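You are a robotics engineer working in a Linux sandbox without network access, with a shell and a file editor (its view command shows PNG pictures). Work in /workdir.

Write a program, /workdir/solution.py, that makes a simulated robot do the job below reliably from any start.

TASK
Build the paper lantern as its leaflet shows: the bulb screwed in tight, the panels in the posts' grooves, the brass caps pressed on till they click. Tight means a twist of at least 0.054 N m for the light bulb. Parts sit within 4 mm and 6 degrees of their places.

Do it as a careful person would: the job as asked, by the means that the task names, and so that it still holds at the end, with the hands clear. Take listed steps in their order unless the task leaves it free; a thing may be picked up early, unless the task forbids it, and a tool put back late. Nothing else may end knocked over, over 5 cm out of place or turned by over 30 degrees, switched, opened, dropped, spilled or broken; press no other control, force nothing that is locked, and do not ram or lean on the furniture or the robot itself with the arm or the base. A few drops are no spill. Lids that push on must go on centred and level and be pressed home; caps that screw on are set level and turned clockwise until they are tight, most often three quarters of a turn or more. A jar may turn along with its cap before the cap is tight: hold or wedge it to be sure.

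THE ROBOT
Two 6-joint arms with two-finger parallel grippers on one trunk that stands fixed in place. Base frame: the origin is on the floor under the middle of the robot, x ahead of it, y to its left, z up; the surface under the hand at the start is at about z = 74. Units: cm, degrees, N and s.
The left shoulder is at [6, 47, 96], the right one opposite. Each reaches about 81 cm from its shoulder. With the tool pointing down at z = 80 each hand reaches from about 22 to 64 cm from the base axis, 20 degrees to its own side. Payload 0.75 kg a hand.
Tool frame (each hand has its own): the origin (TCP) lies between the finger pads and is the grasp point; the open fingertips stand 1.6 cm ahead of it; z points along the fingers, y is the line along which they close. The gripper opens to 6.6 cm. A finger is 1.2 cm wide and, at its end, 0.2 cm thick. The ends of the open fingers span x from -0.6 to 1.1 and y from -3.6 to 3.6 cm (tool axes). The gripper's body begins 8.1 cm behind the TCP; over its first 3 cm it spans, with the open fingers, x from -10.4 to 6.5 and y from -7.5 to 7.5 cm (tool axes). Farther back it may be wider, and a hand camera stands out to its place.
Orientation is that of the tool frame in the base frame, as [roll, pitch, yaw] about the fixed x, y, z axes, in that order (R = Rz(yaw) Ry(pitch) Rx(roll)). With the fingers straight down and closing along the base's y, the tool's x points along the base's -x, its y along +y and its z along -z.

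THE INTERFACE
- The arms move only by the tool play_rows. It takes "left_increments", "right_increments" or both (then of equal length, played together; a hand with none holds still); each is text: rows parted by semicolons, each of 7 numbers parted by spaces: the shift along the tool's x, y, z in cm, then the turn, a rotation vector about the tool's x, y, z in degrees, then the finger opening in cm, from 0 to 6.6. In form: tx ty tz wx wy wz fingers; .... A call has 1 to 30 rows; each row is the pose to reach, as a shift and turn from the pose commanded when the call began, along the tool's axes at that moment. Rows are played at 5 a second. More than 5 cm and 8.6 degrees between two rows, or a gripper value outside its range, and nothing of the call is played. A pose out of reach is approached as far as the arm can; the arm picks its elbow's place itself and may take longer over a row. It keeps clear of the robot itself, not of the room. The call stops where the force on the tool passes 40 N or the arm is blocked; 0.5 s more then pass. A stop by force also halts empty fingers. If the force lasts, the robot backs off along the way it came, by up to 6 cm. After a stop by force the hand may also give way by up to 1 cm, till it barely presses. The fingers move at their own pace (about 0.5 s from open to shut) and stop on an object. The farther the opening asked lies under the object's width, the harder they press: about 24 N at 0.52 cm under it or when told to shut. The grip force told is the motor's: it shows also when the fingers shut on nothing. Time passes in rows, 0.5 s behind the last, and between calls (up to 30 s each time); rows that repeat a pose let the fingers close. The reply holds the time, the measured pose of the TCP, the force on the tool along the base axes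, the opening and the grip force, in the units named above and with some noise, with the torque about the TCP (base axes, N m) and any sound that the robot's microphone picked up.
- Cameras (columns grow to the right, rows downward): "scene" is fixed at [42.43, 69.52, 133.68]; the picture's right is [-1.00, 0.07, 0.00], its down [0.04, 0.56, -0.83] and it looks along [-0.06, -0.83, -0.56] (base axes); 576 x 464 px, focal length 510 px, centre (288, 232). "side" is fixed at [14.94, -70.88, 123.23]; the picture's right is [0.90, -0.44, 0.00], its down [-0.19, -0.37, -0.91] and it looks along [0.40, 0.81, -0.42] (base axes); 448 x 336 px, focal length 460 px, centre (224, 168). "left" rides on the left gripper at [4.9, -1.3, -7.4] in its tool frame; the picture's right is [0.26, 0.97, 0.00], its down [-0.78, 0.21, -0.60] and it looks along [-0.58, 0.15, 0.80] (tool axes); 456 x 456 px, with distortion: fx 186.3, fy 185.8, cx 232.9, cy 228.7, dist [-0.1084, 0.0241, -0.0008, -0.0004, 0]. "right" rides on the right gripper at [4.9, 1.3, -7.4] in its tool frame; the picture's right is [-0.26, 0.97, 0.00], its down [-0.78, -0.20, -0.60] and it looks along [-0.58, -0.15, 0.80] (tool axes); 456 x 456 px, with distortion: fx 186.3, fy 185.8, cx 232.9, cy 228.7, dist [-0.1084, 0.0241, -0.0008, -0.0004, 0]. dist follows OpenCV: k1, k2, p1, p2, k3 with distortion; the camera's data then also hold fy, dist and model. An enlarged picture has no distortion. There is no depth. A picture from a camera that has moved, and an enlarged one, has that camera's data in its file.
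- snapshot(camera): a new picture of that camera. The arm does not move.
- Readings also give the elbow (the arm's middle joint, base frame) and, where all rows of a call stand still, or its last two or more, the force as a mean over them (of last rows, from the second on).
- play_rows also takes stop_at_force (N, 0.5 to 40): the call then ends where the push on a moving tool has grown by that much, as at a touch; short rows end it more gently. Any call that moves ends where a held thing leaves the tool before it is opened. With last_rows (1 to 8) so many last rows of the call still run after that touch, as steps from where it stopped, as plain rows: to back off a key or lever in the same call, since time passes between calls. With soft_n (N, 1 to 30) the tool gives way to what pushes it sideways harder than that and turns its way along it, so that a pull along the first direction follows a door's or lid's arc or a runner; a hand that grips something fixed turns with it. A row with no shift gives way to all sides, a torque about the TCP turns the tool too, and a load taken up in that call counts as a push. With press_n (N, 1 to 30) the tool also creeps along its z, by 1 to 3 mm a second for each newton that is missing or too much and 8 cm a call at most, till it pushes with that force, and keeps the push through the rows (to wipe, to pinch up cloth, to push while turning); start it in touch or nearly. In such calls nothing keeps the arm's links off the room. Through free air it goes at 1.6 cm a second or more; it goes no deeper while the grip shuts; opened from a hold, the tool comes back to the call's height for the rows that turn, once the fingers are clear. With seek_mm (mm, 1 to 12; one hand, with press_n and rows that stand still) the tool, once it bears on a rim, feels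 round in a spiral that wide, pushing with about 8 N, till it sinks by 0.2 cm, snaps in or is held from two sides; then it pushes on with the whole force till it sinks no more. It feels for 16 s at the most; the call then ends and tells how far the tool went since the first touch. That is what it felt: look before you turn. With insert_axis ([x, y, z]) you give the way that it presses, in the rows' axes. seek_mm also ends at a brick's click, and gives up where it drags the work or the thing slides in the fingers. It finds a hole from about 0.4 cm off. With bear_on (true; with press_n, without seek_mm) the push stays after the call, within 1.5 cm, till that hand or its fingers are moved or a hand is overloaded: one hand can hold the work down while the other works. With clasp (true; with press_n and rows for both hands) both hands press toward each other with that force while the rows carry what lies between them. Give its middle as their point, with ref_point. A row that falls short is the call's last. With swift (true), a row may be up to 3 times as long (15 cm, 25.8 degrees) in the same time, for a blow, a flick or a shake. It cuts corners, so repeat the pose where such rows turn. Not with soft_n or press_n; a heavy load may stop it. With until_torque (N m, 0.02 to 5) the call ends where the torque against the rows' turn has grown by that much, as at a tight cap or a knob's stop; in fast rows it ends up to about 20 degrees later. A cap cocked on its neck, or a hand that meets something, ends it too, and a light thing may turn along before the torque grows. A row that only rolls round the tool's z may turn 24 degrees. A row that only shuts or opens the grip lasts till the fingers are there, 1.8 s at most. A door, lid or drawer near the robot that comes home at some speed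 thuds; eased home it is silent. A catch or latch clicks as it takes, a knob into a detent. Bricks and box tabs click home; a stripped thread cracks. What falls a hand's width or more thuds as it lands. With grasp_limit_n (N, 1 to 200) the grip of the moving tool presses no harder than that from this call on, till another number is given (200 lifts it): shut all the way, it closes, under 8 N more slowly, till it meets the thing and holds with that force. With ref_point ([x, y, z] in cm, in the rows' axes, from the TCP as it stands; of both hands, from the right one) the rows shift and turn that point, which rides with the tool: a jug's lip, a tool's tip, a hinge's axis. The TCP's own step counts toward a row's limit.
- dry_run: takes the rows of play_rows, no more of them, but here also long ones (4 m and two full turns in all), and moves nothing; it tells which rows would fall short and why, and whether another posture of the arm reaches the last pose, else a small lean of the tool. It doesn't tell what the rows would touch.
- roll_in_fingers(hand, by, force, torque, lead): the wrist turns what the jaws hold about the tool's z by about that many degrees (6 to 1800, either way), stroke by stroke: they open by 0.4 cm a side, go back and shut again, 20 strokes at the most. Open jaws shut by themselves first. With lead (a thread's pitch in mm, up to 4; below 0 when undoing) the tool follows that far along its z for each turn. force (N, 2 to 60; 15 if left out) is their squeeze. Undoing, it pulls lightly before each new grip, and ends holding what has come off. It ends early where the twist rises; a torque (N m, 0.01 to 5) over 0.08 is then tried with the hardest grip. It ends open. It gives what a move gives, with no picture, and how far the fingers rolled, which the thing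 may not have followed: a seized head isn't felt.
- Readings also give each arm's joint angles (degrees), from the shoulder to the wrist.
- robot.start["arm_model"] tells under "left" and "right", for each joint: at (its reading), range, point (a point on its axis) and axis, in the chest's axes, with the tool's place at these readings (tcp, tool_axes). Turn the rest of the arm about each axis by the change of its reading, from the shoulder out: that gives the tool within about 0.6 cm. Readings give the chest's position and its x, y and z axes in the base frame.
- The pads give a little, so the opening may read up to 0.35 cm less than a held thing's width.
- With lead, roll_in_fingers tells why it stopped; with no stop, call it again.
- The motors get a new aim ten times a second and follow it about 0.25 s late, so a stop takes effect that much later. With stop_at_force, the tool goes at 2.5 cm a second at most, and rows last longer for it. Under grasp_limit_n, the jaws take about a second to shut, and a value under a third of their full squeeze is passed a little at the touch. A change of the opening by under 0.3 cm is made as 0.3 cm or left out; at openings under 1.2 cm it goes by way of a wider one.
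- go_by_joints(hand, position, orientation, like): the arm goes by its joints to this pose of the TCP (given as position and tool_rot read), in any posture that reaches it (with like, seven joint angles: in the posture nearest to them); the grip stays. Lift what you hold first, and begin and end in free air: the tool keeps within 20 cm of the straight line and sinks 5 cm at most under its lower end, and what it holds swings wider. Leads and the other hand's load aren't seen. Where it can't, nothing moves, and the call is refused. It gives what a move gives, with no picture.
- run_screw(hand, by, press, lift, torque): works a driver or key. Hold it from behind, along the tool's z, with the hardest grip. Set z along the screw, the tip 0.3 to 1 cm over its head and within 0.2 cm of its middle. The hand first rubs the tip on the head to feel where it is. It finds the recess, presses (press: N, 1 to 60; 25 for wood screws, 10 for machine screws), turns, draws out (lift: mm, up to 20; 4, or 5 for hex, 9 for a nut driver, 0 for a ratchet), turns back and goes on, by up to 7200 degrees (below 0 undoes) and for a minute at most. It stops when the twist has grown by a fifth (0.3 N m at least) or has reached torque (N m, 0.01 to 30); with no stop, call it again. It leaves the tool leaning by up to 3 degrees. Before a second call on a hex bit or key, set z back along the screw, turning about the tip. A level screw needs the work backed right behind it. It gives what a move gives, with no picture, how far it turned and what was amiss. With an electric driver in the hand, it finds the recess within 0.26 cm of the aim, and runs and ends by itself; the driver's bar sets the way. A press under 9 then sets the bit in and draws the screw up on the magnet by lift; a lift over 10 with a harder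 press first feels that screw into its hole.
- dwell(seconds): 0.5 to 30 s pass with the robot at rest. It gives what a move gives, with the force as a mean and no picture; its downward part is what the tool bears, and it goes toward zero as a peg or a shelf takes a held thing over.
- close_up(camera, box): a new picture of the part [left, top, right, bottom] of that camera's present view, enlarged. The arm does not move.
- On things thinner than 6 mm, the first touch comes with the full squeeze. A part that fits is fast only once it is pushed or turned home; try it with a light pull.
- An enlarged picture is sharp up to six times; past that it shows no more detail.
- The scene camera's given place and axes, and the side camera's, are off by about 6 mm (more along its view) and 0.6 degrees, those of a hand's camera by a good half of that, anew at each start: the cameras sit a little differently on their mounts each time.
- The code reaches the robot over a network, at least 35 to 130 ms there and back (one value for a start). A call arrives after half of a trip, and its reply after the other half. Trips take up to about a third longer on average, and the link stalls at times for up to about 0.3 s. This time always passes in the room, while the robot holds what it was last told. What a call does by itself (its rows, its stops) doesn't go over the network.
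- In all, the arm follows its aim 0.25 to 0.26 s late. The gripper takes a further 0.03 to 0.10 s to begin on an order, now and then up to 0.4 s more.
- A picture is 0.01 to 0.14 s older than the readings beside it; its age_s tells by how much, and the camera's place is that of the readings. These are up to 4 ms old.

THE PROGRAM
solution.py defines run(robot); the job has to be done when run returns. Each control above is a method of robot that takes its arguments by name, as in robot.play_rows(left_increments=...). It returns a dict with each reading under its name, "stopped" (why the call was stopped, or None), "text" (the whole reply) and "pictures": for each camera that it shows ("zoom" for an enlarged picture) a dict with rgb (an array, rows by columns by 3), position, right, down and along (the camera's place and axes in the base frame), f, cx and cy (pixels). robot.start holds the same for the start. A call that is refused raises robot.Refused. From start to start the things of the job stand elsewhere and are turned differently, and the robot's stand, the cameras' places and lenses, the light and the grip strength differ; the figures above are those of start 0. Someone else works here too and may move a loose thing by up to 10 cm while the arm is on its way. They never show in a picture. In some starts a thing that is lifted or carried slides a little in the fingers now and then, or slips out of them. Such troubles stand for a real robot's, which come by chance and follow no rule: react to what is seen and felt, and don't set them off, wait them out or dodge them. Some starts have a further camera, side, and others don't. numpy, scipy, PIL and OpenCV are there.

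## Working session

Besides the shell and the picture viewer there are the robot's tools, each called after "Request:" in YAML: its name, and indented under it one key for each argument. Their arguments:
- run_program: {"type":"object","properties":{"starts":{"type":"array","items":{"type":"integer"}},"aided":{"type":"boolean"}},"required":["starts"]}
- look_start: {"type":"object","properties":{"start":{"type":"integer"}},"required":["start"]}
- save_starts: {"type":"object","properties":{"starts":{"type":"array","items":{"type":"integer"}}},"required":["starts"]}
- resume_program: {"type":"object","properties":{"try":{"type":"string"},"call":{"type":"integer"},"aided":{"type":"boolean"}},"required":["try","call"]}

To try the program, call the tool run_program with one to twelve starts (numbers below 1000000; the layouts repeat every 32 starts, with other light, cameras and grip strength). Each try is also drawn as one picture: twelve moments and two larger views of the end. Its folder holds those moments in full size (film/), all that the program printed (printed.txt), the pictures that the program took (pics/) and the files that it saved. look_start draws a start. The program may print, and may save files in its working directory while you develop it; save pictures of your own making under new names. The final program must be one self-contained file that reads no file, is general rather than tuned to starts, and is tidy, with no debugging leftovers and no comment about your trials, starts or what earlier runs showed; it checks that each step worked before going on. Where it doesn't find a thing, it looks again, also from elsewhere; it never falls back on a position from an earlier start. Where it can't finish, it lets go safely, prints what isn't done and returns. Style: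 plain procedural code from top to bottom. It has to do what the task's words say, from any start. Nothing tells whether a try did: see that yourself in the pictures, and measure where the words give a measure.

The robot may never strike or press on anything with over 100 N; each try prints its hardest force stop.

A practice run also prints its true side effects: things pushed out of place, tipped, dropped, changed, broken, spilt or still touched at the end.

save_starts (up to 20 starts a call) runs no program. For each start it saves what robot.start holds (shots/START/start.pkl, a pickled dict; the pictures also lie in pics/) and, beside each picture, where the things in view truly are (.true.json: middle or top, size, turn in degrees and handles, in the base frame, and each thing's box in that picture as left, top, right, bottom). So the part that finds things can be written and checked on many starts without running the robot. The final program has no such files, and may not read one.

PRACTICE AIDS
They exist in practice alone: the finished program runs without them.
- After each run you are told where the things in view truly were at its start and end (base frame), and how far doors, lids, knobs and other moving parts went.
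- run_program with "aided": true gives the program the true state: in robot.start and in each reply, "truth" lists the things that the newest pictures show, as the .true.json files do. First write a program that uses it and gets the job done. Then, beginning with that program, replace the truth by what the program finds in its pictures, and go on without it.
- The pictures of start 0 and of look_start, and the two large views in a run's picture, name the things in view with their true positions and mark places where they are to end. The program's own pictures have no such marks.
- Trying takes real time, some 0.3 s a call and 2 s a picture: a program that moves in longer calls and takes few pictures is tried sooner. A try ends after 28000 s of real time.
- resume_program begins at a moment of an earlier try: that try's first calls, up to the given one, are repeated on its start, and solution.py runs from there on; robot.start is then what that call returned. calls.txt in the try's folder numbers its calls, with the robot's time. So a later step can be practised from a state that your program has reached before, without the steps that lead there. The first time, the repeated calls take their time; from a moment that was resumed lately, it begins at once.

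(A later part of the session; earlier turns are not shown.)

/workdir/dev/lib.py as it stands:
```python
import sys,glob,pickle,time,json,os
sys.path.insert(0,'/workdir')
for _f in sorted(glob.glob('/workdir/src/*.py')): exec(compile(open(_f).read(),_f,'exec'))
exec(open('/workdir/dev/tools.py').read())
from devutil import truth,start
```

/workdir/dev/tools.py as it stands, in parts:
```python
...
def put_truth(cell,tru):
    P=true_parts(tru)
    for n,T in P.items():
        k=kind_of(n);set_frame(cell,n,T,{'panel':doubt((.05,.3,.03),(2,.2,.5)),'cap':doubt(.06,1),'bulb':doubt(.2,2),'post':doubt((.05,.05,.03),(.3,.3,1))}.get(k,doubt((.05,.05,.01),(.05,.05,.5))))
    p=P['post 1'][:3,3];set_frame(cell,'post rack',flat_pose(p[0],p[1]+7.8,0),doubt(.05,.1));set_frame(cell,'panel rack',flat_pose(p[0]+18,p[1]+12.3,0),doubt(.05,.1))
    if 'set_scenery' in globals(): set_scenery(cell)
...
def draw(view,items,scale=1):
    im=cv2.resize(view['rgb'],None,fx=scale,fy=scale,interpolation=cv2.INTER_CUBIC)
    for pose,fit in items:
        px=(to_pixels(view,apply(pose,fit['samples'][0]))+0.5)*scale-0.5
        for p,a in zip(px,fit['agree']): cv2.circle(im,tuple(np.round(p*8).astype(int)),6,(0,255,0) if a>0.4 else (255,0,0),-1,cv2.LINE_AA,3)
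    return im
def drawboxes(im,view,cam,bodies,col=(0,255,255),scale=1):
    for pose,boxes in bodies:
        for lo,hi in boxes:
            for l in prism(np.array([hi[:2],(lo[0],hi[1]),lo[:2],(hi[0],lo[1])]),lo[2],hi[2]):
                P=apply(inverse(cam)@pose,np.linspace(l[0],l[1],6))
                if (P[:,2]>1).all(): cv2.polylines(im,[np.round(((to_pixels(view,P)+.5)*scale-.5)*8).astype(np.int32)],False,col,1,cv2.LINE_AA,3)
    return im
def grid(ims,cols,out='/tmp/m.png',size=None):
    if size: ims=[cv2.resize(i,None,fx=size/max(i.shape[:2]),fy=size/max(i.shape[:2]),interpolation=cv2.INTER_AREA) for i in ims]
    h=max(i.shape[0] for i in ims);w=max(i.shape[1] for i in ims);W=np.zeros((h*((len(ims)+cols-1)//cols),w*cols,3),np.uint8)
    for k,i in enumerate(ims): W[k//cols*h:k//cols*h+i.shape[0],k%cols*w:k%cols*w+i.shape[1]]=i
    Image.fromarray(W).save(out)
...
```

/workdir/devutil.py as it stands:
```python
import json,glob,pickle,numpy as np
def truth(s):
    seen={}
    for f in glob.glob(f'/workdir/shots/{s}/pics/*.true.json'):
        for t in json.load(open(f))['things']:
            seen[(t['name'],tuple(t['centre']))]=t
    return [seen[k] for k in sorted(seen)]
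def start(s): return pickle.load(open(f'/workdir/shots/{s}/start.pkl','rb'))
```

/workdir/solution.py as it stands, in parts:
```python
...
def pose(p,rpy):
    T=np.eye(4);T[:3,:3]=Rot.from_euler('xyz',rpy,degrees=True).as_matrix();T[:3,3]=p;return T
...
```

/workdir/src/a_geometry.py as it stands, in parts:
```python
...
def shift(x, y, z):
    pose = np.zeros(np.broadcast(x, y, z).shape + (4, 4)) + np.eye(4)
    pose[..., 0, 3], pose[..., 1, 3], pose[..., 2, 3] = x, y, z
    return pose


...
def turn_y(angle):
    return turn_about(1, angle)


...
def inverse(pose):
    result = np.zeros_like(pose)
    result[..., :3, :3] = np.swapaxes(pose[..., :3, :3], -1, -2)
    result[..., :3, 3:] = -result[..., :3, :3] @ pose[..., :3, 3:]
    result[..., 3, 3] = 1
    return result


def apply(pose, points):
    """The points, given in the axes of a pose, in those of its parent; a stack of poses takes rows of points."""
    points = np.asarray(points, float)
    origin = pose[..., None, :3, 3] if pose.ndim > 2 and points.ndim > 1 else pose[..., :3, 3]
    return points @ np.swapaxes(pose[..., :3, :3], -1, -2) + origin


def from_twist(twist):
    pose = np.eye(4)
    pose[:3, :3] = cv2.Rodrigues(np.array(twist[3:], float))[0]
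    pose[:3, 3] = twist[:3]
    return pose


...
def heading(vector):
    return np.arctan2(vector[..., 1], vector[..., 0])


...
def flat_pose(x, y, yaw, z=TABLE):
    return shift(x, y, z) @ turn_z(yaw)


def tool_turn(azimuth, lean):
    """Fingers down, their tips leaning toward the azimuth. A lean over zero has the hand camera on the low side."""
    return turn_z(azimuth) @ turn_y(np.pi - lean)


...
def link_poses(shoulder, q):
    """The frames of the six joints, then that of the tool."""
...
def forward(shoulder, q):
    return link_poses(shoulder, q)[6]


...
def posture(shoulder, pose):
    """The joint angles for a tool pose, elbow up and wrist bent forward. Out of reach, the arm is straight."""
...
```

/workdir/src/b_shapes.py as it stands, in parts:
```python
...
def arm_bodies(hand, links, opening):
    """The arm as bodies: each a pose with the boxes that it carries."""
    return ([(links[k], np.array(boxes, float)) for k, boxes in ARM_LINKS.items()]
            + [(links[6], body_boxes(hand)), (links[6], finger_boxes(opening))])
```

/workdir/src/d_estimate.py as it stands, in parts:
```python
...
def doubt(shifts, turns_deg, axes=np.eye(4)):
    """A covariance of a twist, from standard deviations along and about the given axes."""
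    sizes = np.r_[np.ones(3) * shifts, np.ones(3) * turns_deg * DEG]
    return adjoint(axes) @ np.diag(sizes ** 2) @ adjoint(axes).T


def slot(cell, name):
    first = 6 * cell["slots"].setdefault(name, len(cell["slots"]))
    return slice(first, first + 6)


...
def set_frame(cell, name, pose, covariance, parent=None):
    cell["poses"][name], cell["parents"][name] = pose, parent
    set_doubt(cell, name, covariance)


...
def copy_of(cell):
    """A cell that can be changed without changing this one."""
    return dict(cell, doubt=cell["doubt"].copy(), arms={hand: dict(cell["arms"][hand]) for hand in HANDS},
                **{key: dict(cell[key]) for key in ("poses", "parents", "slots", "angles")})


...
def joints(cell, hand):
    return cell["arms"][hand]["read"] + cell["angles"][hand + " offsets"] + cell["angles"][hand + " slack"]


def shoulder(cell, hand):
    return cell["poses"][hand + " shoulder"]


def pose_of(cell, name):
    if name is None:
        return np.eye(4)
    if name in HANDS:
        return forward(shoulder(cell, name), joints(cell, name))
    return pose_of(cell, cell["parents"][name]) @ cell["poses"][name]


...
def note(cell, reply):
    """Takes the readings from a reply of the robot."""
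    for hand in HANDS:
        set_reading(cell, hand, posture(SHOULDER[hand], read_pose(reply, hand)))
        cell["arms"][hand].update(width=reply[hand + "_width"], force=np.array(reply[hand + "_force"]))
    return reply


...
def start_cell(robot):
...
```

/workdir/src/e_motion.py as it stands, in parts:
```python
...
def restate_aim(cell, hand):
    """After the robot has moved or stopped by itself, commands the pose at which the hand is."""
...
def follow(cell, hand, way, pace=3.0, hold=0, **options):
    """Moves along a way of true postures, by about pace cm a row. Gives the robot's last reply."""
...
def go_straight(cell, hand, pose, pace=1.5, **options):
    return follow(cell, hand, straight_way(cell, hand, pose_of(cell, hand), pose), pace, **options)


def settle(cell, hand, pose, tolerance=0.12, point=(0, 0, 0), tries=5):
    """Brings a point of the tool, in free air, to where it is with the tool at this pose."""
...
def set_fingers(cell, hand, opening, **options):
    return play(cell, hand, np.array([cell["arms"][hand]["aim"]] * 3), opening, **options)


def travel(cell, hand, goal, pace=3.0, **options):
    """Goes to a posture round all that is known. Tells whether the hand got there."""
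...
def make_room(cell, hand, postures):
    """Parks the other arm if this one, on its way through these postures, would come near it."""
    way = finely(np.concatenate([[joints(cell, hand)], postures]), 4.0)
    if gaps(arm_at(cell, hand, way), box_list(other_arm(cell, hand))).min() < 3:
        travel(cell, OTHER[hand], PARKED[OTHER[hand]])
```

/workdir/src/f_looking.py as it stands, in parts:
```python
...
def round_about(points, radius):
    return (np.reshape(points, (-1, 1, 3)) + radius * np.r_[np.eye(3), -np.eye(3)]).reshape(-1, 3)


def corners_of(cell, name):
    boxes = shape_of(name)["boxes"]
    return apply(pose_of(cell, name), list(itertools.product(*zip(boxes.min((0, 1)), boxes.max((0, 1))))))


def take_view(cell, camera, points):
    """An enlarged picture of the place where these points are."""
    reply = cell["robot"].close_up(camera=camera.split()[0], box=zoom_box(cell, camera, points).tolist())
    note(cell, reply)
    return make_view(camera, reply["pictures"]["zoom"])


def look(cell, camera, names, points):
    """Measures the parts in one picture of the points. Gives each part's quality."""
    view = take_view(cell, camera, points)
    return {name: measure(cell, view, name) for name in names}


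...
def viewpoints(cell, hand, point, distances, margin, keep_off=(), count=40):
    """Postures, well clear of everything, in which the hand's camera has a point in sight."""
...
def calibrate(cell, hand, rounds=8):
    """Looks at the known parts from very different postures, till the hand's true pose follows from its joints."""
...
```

```bash
cd /workdir; cat > build.py <<'EOF'
"""build.py            -> final solution.py
build.py dev/x.py ..  -> development build with the harness and these scripts appended"""
import sys,glob
text=''.join(open(f).read() for f in sorted(glob.glob('/workdir/src/*.py')))
if len(sys.argv)>1:
    text+='\n'+''.join(open(f).read()+'\n' for f in ['/workdir/dev/tools.py','/workdir/dev/harness.py']+sys.argv[1:])
compile(text,'solution.py','exec');open('/workdir/solution.py','w').write(text);print(len(text.splitlines()),'lines')
EOF
cat > dev/harness.py <<'EOF'
import re,traceback
DEV={'n':0,'t':0,'log':None,'views':0,'t0':time.time(),'last':None,'cell':None}
def say(*a):
    if DEV['log'] is None: DEV['log']=open('log.txt','w');os.makedirs('views',exist_ok=True)
    print('[%d %.0fs]'%(DEV['n'],DEV['t']),*[('%.2f'%x if isinstance(x,float) else x) for x in a],file=DEV['log'],flush=True)
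class Proxy:
    def __init__(s,robot): s.r=robot;s.start=robot.start;s.Refused=robot.Refused
    def __getattr__(s,k):
        def call(**kw):
            try: r=getattr(s.r,k)(**kw)
            except s.Refused as e: say('REFUSED',k,str(e)[:300]);raise
            DEV['n']+=1;DEV['t']=r.get('time_s',0);DEV['last']=r
            extra=[l for l in r['text'].splitlines() if not re.match(r'(time_s|left_|right_|chest)',l) and l.strip()]
            if k not in('close_up','snapshot') and (r['stopped'] or extra): say('   reply',k,r['stopped'],' | '.join(extra)[:400])
            return r
        return call
def bare(cell): return dict(copy_of(cell),robot=None,lenses={k:{a:b for a,b in v.items() if a in('camera','dist','focal','centre','size')} for k,v in cell['lenses'].items()})
def checkpoint(cell,label):
    pickle.dump((DEV['n'],label,bare(cell)),open('cp_%04d.pkl'%DEV['n'],'wb'));say('CHECKPOINT',label)
def restore(robot,path):
    n,label,cell=pickle.load(open(path,'rb'));DEV['n']=n;cell['robot']=robot;note(cell,robot.start);return cell
_take_view=take_view
def take_view(cell,camera,points):
    v=_take_view(cell,camera,points);v['id']=DEV['n'];v['fits']=[]
    if DEV['log'] is None: say('')
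    c=bare(cell);c['doubt']=c['doubt'].astype(np.float32) if 0 else c['doubt'][:6*len(c['slots']),:6*len(c['slots'])]
    pickle.dump((c,v),open('views/%04d.pkl'%v['id'],'wb'));Image.fromarray(v['rgb']).save('views/%04d.jpg'%v['id'],quality=88);return v
_match_shape=match_shape
def match_shape(view,shape,pose,spread,screens=()):
    f=_match_shape(view,shape,pose,spread,screens);DEV['fit']=(pose,f);return f
_measure=measure
def measure(cell,view,name):
    q=_measure(cell,view,name);pose,f=DEV['fit']
    if 'id' in view:
        if f:
            say('   see',view['id'],view['camera'].split()[0],name,'q%.2f n%d s%.0f'%(f['quality'],f['count'],f['surprise']),'' if q else 'REJECTED',f['twist'][:3],(f['twist'][3:]/DEG).round(1))
            view['fits'].append((pose@from_twist(f['twist']),f));Image.fromarray(draw(view,view['fits'])).save('views/%04d.jpg'%view['id'],quality=88)
        else: say('   see',view['id'],view['camera'].split()[0],name,'hidden')
    return q
def brief(T): return '%s yaw %.1f tilt %.1f'%(T[:3,3],heading(T[:3,0] if abs(T[2,2])>.7 else T[:3,2])/DEG,np.arccos(np.clip(T[2,2],-1,1))/DEG)
def guarded(f):
    def run(robot):
        try: f(Proxy(robot))
        except Exception: say(traceback.format_exc());print(traceback.format_exc()[-700:])
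        say('END real %.0fs cpu %.0fs'%(time.time()-DEV['t0'],time.process_time()))
    return run
import sys;sys.path.insert(0,'/workdir')
from devutil import truth as saved_truth,start as saved_start
def which_start(robot):
    for s in range(32):
        if os.path.exists(f'/workdir/shots/{s}') and np.allclose(saved_start(s)['pictures']['scene']['position'],robot.start['pictures']['scene']['position'],atol=.02): return s
EOF
cat >> dev/tools.py <<'EOF'
def loadview(run,n):
    c,v=pickle.load(open(glob.glob(f'/workdir/runs/{run}*/views/%04d.pkl'%n)[0],'rb'));P=np.zeros((216,216));k=len(c['doubt']);P[:k,:k]=c['doubt'];c['doubt']=P;return c,v
EOF
cat > dev/e1.py <<'EOF'
def scenery(cell):
    cell['scenery']=[(pose_of(cell,'post rack')@shift(33.5,0,0)@turn_y(27*DEG),np.array([((0,-100,0),(5,100,34))],float)),
      (pose_of(cell,'post rack'),np.array([((-10,-90,0),(30,-42,10)),((-3,-38,0),(3,-31.5,3.2)),((2,15,0),(26,60,6))],float))]
@guarded
def run(robot):
    cell=start_cell(robot);put_truth(cell,saved_truth(which_start(robot)));scenery(cell)
    for h in HANDS: restate_aim(cell,h)
    for h in HANDS: say('park',travel(cell,h,PARKED[h]))
    for c in ('scene camera','side camera'): look(cell,c,['base','frame'],round_about(corners_of(cell,'base'),2))
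    for h in ('right','left'):
        calibrate(cell,h);say(h,cell['angles'][h+' offsets']/DEG,cell['poses'][h+' camera'][:3,3],np.sqrt(np.diag(cell['doubt'])[slot(cell,h+' camera')][:3]));travel(cell,h,PARKED[h])
    checkpoint(cell,'calibrated')
    for h,name,n in (('right','bulb',4),('left','panel 1',4),('left','post 2',2),('right','frame',2)):
        c=corners_of(cell,name)
        for q in viewpoints(cell,h,c.mean(0),(16,26),3)[:n]:
            travel(cell,h,q,hold=1);look(cell,h+' camera',[name],round_about(c,0.8))
        travel(cell,h,PARKED[h])
    # gripper seen by the other hand
    for az,w in ((-45,6.6),(45,1.6),(100,0)):
        T=shift(34,-2,100)@tool_turn(az*DEG,0*DEG)
        if az==100: T=shift(34,-2,100)@tool_turn(-135*DEG,0)
        q=posture(shoulder(cell,'left'),T);make_room(cell,'left',[q]);travel(cell,'left',q,opening=w,hold=1)
        qs=viewpoints(cell,'right',T[:3,3]+[0,0,3],(20,30),3,count=200);e=forward(shoulder(cell,'right'),qs)@cell['poses']['right camera']
        travel(cell,'right',qs[np.argmin(e[:,2,3])],hold=1)
        take_view(cell,'right camera',round_about(T[:3,3]+[0,0,1.5],4));take_view(cell,'right camera',round_about(T[:3,3]+[0,0,7],12))
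        take_view(cell,'left camera',round_about(T[:3,3],2.5));take_view(cell,'scene camera',round_about(T[:3,3]+[0,0,7],11))
    travel(cell,'right',PARKED['right'],opening=6.6)
    # fine positioning
    h='left';rng=np.random.default_rng(0);log=[]
    for lean in (20,45):
        T0=shift(46,2,103)@tool_turn(0,lean*DEG);pt=apply(inverse(T0),T0[:3,3]-[0,0,12]);travel(cell,h,posture(shoulder(cell,h),T0))
        for k in range(4):
            T=shift(*rng.normal(0,.5,3))@T0;go_straight(cell,h,shift(0,0,2)@T);go_straight(cell,h,T);E=[]
            for i in range(6):
                E.append(apply(pose_of(cell,h),pt)-apply(T,pt));settle(cell,h,T,0.0,pt,tries=2) if i%2==0 else None
            say('settle',lean,*[(e*10).round(1) for e in E[::2]],((apply(pose_of(cell,h),pt)-apply(T,pt))*10).round(1))
        for pace in (0.5,):
            off=np.zeros(3)
            for k in range(14):
                T=shift(*off)@T0;a=cell['arms'][h]
                qa,qb=posture(shoulder(cell,h),shift(0,0,1.2)@T),posture(shoulder(cell,h),T)
                follow(cell,h,[joints(cell,h),qa,qb],pace)
                e=apply(pose_of(cell,h),pt)-apply(T0,pt);say('peck',lean,(off*10).round(1),(e*10).round(1),(joints(cell,h)-qb)/DEG)
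                if k>3: off-=0.7*e
    checkpoint(cell,'tests')
    # move the base by its socket
    B=pose_of(cell,'base');G=shift(*apply(B,(0,0,4.6)))@tool_turn(-45*DEG,25*DEG)
    say(travel(cell,h,posture(shoulder(cell,h),G@shift(0,0,-6)),opening=5.5,hold=1));look(cell,'left camera',['base'],corners_of(cell,'base'))
    B=pose_of(cell,'base');G=shift(*apply(B,(0,0,4.85)))@tool_turn(-45*DEG,25*DEG);go_straight(cell,h,G);settle(cell,h,G);r=set_fingers(cell,h,0);say('width',r['left_width'],r['left_grasp_force'],r['left_force'])
    set_frame(cell,'base',inverse(pose_of(cell,h))@B,doubt(.15,2),h)
    r=go_straight(cell,h,shift(0,0,2)@G,hold=1);say('lifted',r['left_width'],r['left_force'],brief(pose_of(cell,h)));look(cell,'left camera',['base'],corners_of(cell,'base'));look(cell,'side camera',['base'],corners_of(cell,'base'));say(brief(pose_of(cell,'base')))
    T=flat_pose(45.5,-2,heading(B[:3,0])+35*DEG)@inverse(B)@G;T=shift(-3,-1,0)@T
    go_straight(cell,h,shift(0,0,2)@T);go_straight(cell,h,shift(0,0,-.3)@T);set_fingers(cell,h,5.5);go_straight(cell,h,T@shift(0,0,-7))
EOF
python build.py dev/e1.py
```

```text
1210 lines
```

Request:
run_program:
  starts: [0]

```text
start 0: the program ran to its end; ended at 7 s after 5 calls; force stops 0; side effects: none; picture: runs/009_start0/film.png
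truly, at the start (base frame, cm): lantern base middle [49.4, 0.5, 76.4], turned 94.0 degrees; lantern post middle [35.5, 23.3, 82.8], turned -90.0 degrees; lantern post middle [35.5, 18.1, 82.8], turned 90.0 degrees; lantern post middle [35.5, 12.9, 82.8], turned 0.0 degrees; lantern post middle [35.5, 7.7, 82.8], turned -90.0 degrees; paper panel middle [47.3, 20.0, 81.1], turned -90.0 degrees; paper panel middle [51.7, 20.0, 81.1], turned -90.0 degrees; paper panel middle [55.3, 20.0, 81.1], turned -90.0 degrees; paper panel middle [59.7, 20.0, 81.1], turned -90.0 degrees; lantern top frame middle [54.3, -17.5, 76.3], turned -88.0 degrees; light bulb middle [41.3, -21.4, 75.5], turned 72.0 degrees; brass post cap middle [32.6, 1.3, 74.8], turned -7.0 degrees; brass post cap middle [42.9, 22.5, 74.8], turned 21.0 degrees; brass post cap middle [29.8, -8.8, 74.8], turned 36.0 degrees; brass post cap middle [62.2, -6.9, 74.8], turned -163.0 degrees; yellow valve middle [36.6, -29.3, 78.2], turned -90.0 degrees
truly, at the end (base frame, cm): lantern base middle [49.4, 0.5, 76.4], turned 94.0 degrees; lantern post middle [35.5, 23.3, 82.8], turned -90.0 degrees; lantern post middle [35.5, 18.1, 82.8], turned 90.0 degrees; lantern post middle [35.5, 12.9, 82.8], turned 0.0 degrees; lantern post middle [35.5, 7.7, 82.8], turned -90.0 degrees; paper panel middle [47.3, 20.0, 81.1], turned -90.0 degrees; paper panel middle [51.7, 20.0, 81.1], turned -90.0 degrees; paper panel middle [55.3, 20.0, 81.1], turned -90.0 degrees; paper panel middle [59.7, 20.0, 81.1], turned -90.0 degrees; lantern top frame middle [54.3, -17.5, 76.3], turned -88.0 degrees; light bulb middle [41.3, -21.4, 75.5], turned 72.0 degrees; brass post cap middle [32.6, 1.3, 74.8], turned -7.0 degrees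; brass post cap middle [42.9, 22.5, 74.8], turned 21.0 degrees; brass post cap middle [29.8, -8.8, 74.8], turned 36.0 degrees; brass post cap middle [62.2, -6.9, 74.8], turned -163.0 degrees; tube shield middle [36.6, -34.8, 78.3], turned 90.0 degrees
^^^^^^^^^^^^^^^^^^^^^^^^^^^^
  File "solution.py", line 989, in look
    view = take_view(cell, camera, points)
  File "solution.py", line 1128, in take_view
    v=_take_view(cell,camera,points);v['id']=DEV['n'];v['fits']=[]
  File "solution.py", line 983, in take_view
    note(cell, reply)
    ~~~~^^^^^^^^^^^^^
  File "solution.py", line 670, in note
    set_reading(cell, hand, posture(SHOULDER[hand], read_pose(reply, hand)))
                                                    ~~~~~~~~~^^^^^^^^^^^^^
  File "solution.py", line 663, in read_pose
    roll, pitch, yaw = np.array(reply[hand + "_tool_rot"]) * DEG
                                ~~~~~^^^^^^^^^^^^^^^^^^^^
KeyError: 'left_tool_rot'
```

```bash
cd /workdir; python - <<'EOF'
s=open('/workdir/src/f_looking.py').read()
s=s.replace("    note(cell, reply)\n    return make_view","    return make_view")
open('/workdir/src/f_looking.py','w').write(s)
s=open('/workdir/dev/harness.py').read()
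s=s.replace("DEV['t']=r.get('time_s',0)","DEV['t']=r.get('time_s',DEV['t'])")
open('/workdir/dev/harness.py','w').write(s)
EOF
cat runs/009_start0/log.txt | head -8 | cut -c1-400; cat runs/009_start0/calls.txt
python build.py dev/e1.py
```

```text
[3 4s]    reply play_rows None left joints allow a turn about the tool's z of: [170.0, -170.0]
[3 4s] park True
[4 7s]    reply play_rows None right joints allow a turn about the tool's z of: [170.0, -170.0]
[4 7s] park True
[5 0s] Traceback (most recent call last):
  File "solution.py", line 1147, in run
    try: f(Proxy(robot))
         ~^^^^^^^^^^^^^^
1 0.8 s go_by_joints
2 1.7 s go_by_joints
3 3.8 s play_rows
4 6.6 s play_rows
5 6.7 s close_up
1209 lines
```

Request:
run_program:
  starts: [0]

```text
start 0: the program ran to its end; ended at 456 s after 205 calls; force stops 0; side effects: none; picture: runs/010_start0/film.png
truly, at the start (base frame, cm): lantern base middle [49.4, 0.5, 76.4], turned 94.0 degrees; lantern post middle [35.5, 23.3, 82.8], turned -90.0 degrees; lantern post middle [35.5, 18.1, 82.8], turned 90.0 degrees; lantern post middle [35.5, 12.9, 82.8], turned 0.0 degrees; lantern post middle [35.5, 7.7, 82.8], turned -90.0 degrees; paper panel middle [47.3, 20.0, 81.1], turned -90.0 degrees; paper panel middle [51.7, 20.0, 81.1], turned -90.0 degrees; paper panel middle [55.3, 20.0, 81.1], turned -90.0 degrees; paper panel middle [59.7, 20.0, 81.1], turned -90.0 degrees; lantern top frame middle [54.3, -17.5, 76.3], turned -88.0 degrees; light bulb middle [41.3, -21.4, 75.5], turned 72.0 degrees; brass post cap middle [32.6, 1.3, 74.8], turned -7.0 degrees; brass post cap middle [42.9, 22.5, 74.8], turned 21.0 degrees; brass post cap middle [29.8, -8.8, 74.8], turned 36.0 degrees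; brass post cap middle [62.2, -6.9, 74.8], turned -163.0 degrees; yellow valve middle [36.6, -29.3, 78.2], turned -90.0 degrees
truly, at the end (base frame, cm): lantern base middle [42.8, -2.8, 76.4], turned 128.0 degrees; lantern post middle [35.5, 23.3, 82.8], turned -90.0 degrees; lantern post middle [35.5, 18.1, 82.8], turned 90.0 degrees; lantern post middle [35.5, 12.9, 82.8], turned 0.0 degrees; lantern post middle [35.5, 7.7, 82.8], turned -90.0 degrees; paper panel middle [47.3, 20.0, 81.1], turned -90.0 degrees; paper panel middle [51.7, 20.0, 81.1], turned -90.0 degrees; paper panel middle [55.3, 20.0, 81.1], turned -90.0 degrees; paper panel middle [59.7, 20.0, 81.1], turned -90.0 degrees; lantern top frame middle [54.3, -17.5, 76.3], turned -88.0 degrees; light bulb middle [41.3, -21.4, 75.5], turned 72.0 degrees; brass post cap middle [32.4, 1.1, 74.8], turned -101.0 degrees; brass post cap middle [42.9, 22.5, 74.8], turned 21.0 degrees; brass post cap middle [29.8, -8.8, 74.8], turned 36.0 degrees; brass post cap middle [62.2, -6.9, 74.8], turned -163.0 degrees; white valve middle [42.2, -29.3, 78.2], turned -90.0 degrees
```

```bash
cd /workdir; sed -i "s/(time_s|left_|right_|chest)/(time_s|left_|right_|chest|left joints|right joints)/" dev/harness.py; grep -v "joints allow" runs/010_start0/log.txt | cut -c1-210
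```

```text
[3 4s] park True
[4 7s] park True
[5 7s]    see 5 scene base q0.63 n579 s1  [ 0.12 -0.59  0.  ] [ 0.  -0.  -0.3]
[5 7s]    see 5 scene frame q0.73 n248 s3  [ 0.14  0.   -0.  ] [-0. -0.  0.]
[6 7s]    see 6 side base q0.69 n399 s1  [ 0.43 -0.45 -0.23] [ 0.2  0.  -0. ]
[6 7s]    see 6 side frame q0.79 n119 s3  [ 0.07  0.01 -0.02] [-0.1 -0.   0. ]
[8 12s]    see 8 right base q0.73 n307 s0  [-0.18 -0.66 -0.29] [-1.2  0.9  0.6]
[10 19s]    see 10 right base q0.71 n429 s0  [-0.41  0.03 -0.29] [ 0.   0.2 -0.1]
[12 28s]    see 12 right base q0.63 n595 s0  [ 0.24  0.12 -0.02] [ 0. -0.  0.]
[14 34s]    see 14 right base q0.62 n503 s2  [0.25 0.01 0.34] [-0.1 -0.3  0.1]
[17 46s]    see 17 right base q0.61 n481 s1  [ 0.1   0.   -0.04] [-0.   0.1  0.1]
[19 54s]    see 19 right base q0.76 n517 s7  [-0.09  0.18 -0.06] [0.1 0.1 0.1]
[21 61s]    see 21 right base q0.71 n637 s2  [ 0.07 -0.02  0.11] [-0.1  0.  -0. ]
[23 66s]    see 23 right base q0.66 n528 s5  [-0.   -0.13 -0.09] [-0.1  0.  -0.1]
[23 66s] right [-0.2  -0.08 -0.19  0.86  0.74  0.49] [ 4.95  1.51 -7.42] [0.04 0.03 0.06]
[26 74s]    see 26 left base q0.68 n384 s1  [-0.65  0.01  0.94] [1.2 1.8 1.4]
[28 82s]    see 28 left base q0.79 n488 s2  [ 0.41 -0.1  -0.04] [ 0.4  0.  -0.1]
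[31 95s]    see 31 left base q0.74 n378 s2  [-0.63  0.13  0.17] [-0.7  0.3 -0.2]
[33 104s]    see 33 left base q0.76 n603 s4  [0.   0.21 0.02] [ 0.2 -0.2  0. ]
[35 112s]    see 35 left base q0.62 n504 s1  [-0.03 -0.    0.03] [ 0.   0.  -0.2]
[37 119s]    see 37 left base q0.62 n576 s5  [ 0.11 -0.02  0.07] [-0.1  0.1  0.1]
[40 129s]    see 40 left base q0.71 n619 s3  [-0.04 -0.04 -0.  ] [-0.2 -0.1 -0. ]
[43 140s]    see 43 left base q0.64 n589 s3  [-0.03  0.01 -0.01] [-0.1 -0.1  0. ]
[43 140s] left [-0.25 -0.15  0.16  1.51 -0.44  0.91] [ 4.61 -0.97 -7.24] [0.04 0.04 0.06]
[44 144s] CHECKPOINT calibrated
[46 147s]    see 46 right bulb q0.41 n228 s3 REJECTED [-0.01 -0.21  0.21] [-1.9 -0.1 -0.1]
[48 150s]    see 48 right bulb q0.43 n217 s2  [ 0.12 -0.08  0.16] [-0.4 -2.4  0.1]
[50 156s]    see 50 right bulb q0.31 n250 s10 REJECTED [-0.01  0.03  0.17] [-0.3  1.   0.1]
[52 159s]    see 52 right bulb q0.32 n231 s3 REJECTED [0.12 0.05 0.09] [-0.2  0.3 -0. ]
[55 167s]    see 55 left panel 1 q0.80 n408 s5  [-0.08  0.22  0.19] [ 2.  -0.   0.2]
[57 171s]    see 57 left panel 1 q0.85 n549 s4  [-0.12  0.04  0.1 ] [-0.1  0.1 -0. ]
[59 176s]    see 59 left panel 1 q0.77 n348 s3  [-0.06  0.03  0.13] [ 0.  -0.  -0.1]
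[61 179s]    see 61 left panel 1 q0.80 n424 s1  [-0.04  0.02  0.03] [ 0.  -0.1  0. ]
[64 185s]    see 64 left post 2 q0.83 n436 s1  [-0.04  0.   -0.01] [0.2 0.1 0.3]
[66 189s]    see 66 left post 2 q0.86 n173 s3  [0.05 0.13 0.01] [-0.  -0.2  0.4]
[69 198s]    see 69 right frame q0.77 n687 s1  [-0.06 -0.02  0.  ] [0.  0.1 0.1]
[71 202s]    see 71 right frame q0.79 n584 s2  [-0.04 -0.1  -0.08] [-0.1 -0.  -0. ]
[104 290s] settle 20 [ -6.7   5.4 -13.9] [ -8.4  12.5 -25.3] [ -6.3   8.  -18.7] [ -7.4  11.  -18.7]
[112 301s] settle 20 [ -8.4  12.2 -17.1] [-10.1  15.3 -27.9] [-12.2  17.7 -37.8] [-11.5  13.  -23.1]
[120 312s] settle 20 [ -9.8   8.5 -18.2] [-10.3  12.  -25.4] [ -8.6  13.7 -25.6] [-11.   14.1 -23.1]
[128 323s] settle 20 [ -7.3  11.  -17.9] [-10.2  16.6 -41.2] [ -8.1  11.4 -11.4] [-11.   14.8 -23.4]
[129 327s] peck 20 [0. 0. 0.] [ -9.1  11.7 -21.7] [ 0.12 -0.28  3.93 -0.37 -1.12 -0.27]
[130 330s] peck 20 [0. 0. 0.] [ -7.6  13.5 -29.5] [ 0.13 -1.4   7.74 -0.09 -3.27 -0.59]
[131 334s] peck 20 [0. 0. 0.] [ -8.8  14.6 -33.7] [ 0.11  1.76  2.26  0.06 -0.23  0.3 ]
[132 337s] peck 20 [0. 0. 0.] [ -7.   10.5 -21.5] [ 0.1  -0.47  4.35 -0.2  -1.75 -0.31]
[133 341s] peck 20 [0. 0. 0.] [ -5.4  10.4 -17.7] [ 0.09 -1.16  5.02  0.05 -2.21 -0.57]
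[134 345s] peck 20 [ 3.8 -7.3 12.4] [ -7.5  13.8 -23.1] [ 0.22 -0.35  5.84  0.03 -2.79 -0.39]
[135 349s] peck 20 [  9.  -16.9  28.5] [-11.5  15.6  -9.6] [ 0.2  -1.49  7.11 -0.11 -3.34 -0.5 ]
[136 353s] peck 20 [ 17.1 -27.8  35.2] [-12.8  15.9 -16.6] [0.14 2.64 0.22 0.06 0.24 0.57]
[137 356s] peck 20 [ 26.  -39.   46.8] [-13.7  15.7  -0.9] [ 0.1  -0.27  3.57 -0.23 -1.36 -0.05]
[138 360s] peck 20 [ 35.6 -50.   47.4] [-10.6  12.6  -5.8] [-0.   -0.26  3.64 -0.13 -1.79 -0.04]
[139 363s] peck 20 [ 43.  -58.8  51.5] [ -8.5  13.2 -11.9] [-0.   -0.02  4.2   0.14 -2.22 -0.37]
[140 366s] peck 20 [ 49.  -68.   59.8] [-10.2  12.6  -4.9] [ 0.08 -0.15  3.42 -0.22 -1.79 -0.24]
[141 369s] peck 20 [ 56.1 -76.8  63.2] [-8.2 12.9 -6.8] [ 0.03 -1.05  5.39  0.07 -2.9  -0.31]
[142 372s] peck 20 [ 61.9 -85.8  68. ] [-11.4  15.1 -15.5] [ 0.09  0.93  2.97 -0.04 -1.11 -0.05]
[151 382s] settle 45 [  1.1   1.6 -10.5] [-0.8  2.4 -9.4] [-0.6  0.6 -5.9] [-0.5 -1.5  0.7]
[159 389s] settle 45 [-2.  -2.2  1.1] [-1.4 -0.9 -1.6] [-0.8  0.3  0. ] [0.6 0.2 0.6]
[167 396s] settle 45 [ 0.  -2.1 -2.8] [-0.5  3.3 -3. ] [-0.2  0.8 -1. ] [ 0.8  0.4 -0.2]
[175 404s] settle 45 [ 0.7 -2.1 -0.6] [ 1.  -0.7  0.3] [-1.4 -0.3 -1.1] [ 0.3 -1.3 -0.2]
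[176 406s] peck 45 [0. 0. 0.] [ 2.1 -1.3  0.4] [ 0.   -0.11  0.37  0.49 -0.6  -0.71]
[177 408s] peck 45 [0. 0. 0.] [ 0.3 -1.5  0.5] [-0.02 -0.02 -0.    0.01 -0.24 -0.19]
[178 410s] peck 45 [0. 0. 0.] [ 0.  -1.2  0.5] [-0.    0.   -0.09 -0.1  -0.13 -0.03]
[179 412s] peck 45 [0. 0. 0.] [ 0.2 -1.4  1. ] [-0.02 -0.06 -0.04 -0.01 -0.18 -0.15]
[180 414s] peck 45 [0. 0. 0.] [ 0.4 -1.2  4.3] [-0.03  0.02 -0.8  -0.11  0.48  0.15]
[181 416s] peck 45 [-0.2  0.8 -3. ] [ 0.7 -0.3 -2.6] [-0.05 -0.03  0.13  0.28 -0.3  -0.36]
[182 418s] peck 45 [-0.7  1.  -1.1] [ 0.  -1.5  2.2] [-0.03 -0.02 -0.49 -0.07 -0.05 -0.01]
[183 420s] peck 45 [-0.8  2.1 -2.7] [-0.2  0.7 -0.9] [-0.07 -0.14  0.06  0.24 -0.17 -0.55]
[184 422s] peck 45 [-0.6  1.6 -2. ] [ 0.4  0.6 -0.2] [-0.05  0.01 -0.21  0.23 -0.   -0.24]
[185 424s] peck 45 [-0.9  1.2 -1.8] [ 0.6 -0.1  0.6] [-0.01  0.13 -0.54  0.17  0.14 -0.07]
[186 427s] peck 45 [-1.4  1.2 -2.2] [ 0.2  0.4 -1.2] [ 0.04 -0.07  0.07  0.22 -0.31 -0.29]
[187 429s] peck 45 [-1.5  1.  -1.4] [-0.2  0.1 -1.1] [ 0.03 -0.15  0.35  0.23 -0.55 -0.21]
[188 431s] peck 45 [-1.3  0.9 -0.6] [-0.2 -0.9  2.9] [-0.03 -0.01 -0.49  0.08  0.03  0.  ]
[189 434s] peck 45 [-1.2  1.6 -2.6] [-1.  -0.9 -2.2] [-0.04  0.01 -0.04 -0.04 -0.35 -0.23]
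[189 434s] CHECKPOINT tests
[190 437s] True
[191 437s]    see 191 left base q0.61 n537 s4  [0.02 0.03 0.03] [-0.1  0.1  0. ]
[198 445s] width 3.10 24.10 [2.8, -3.8, -0.2]
[199 446s] lifted 3.06 [4.7, -5.3, -7.6] [48.94  1.16 78.72] yaw 134.8 tilt 157.4
[200 446s]    see 200 left base q0.80 n534 s5  [-0.07 -0.14  0.06] [-1.7  2.1  2.6]
[201 446s]    see 201 side base q0.72 n490 s10  [-0.01 -0.03 -0.09] [ 0.4 -0.1 -0.1]
[201 446s] [48.95  1.18 74.02] yaw 96.6 tilt 0.1
[205 456s] END real 473s cpu 51s
```

View /workdir/runs/010_start0/film.png

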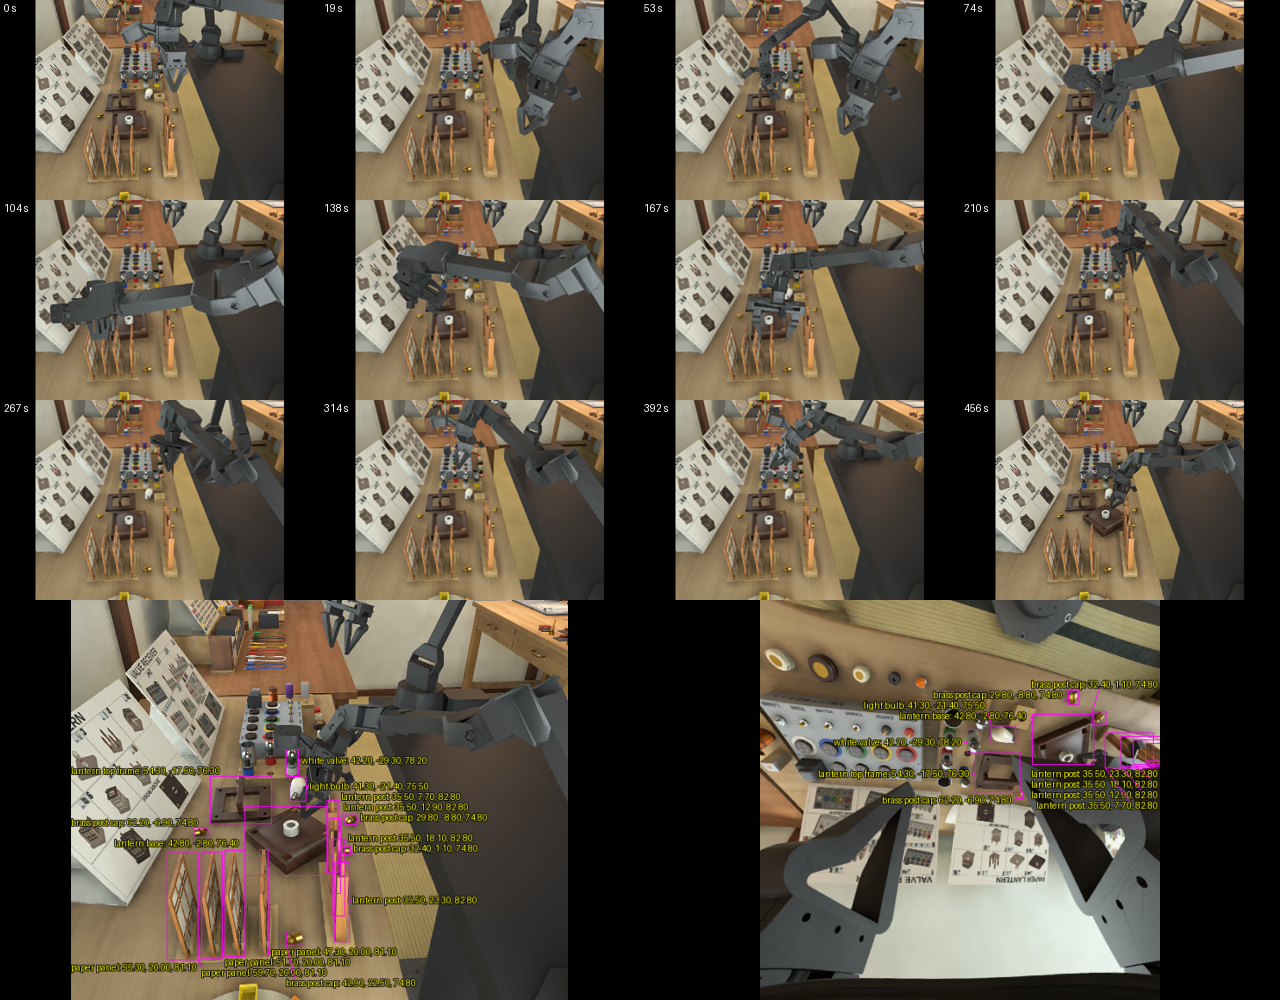

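```bash
cd /workdir; cat > /tmp/a.py <<'EOF'
exec(open('/workdir/dev/lib.py').read())
ns=sorted(int(os.path.basename(f)[:4]) for f in glob.glob('runs/010_start0/views/*.pkl'));ns=[n for n in ns if 72<n<100];print(ns)
ims=[]
for n in ns:
    c,v=loadview('010',n);print(n,c['arms']['left']['width'])
    if v['camera']=='scene camera': continue
    L=link_poses(shoulder(c,'left'),joints(c,'left'));im=cv2.resize(v['rgb'],None,fx=1.3,fy=1.3,interpolation=cv2.INTER_CUBIC)
    im=np.clip(255*(im/255.)**0.65,0,255).astype(np.uint8)
    B=arm_bodies('left',L,c['arms']['left']['width'])
    ims.append(drawboxes(im,v,pose_of(c,v['camera']),B if v['camera']!='left camera' else [(B[-1][0],B[-1][1][[0,4]])],scale=1.3))
grid(ims,3)
EOF
OMP_NUM_THREADS=1 python /tmp/a.py
```

```text
[75, 76, 77, 78, 84, 85, 86, 87, 91, 92, 93, 94]
75 6.6
76 6.6
77 6.6
78 6.6
84 1.66
85 1.66
86 1.66
87 1.66
91 0.0
92 0.0
93 0.0
94 0.0
```

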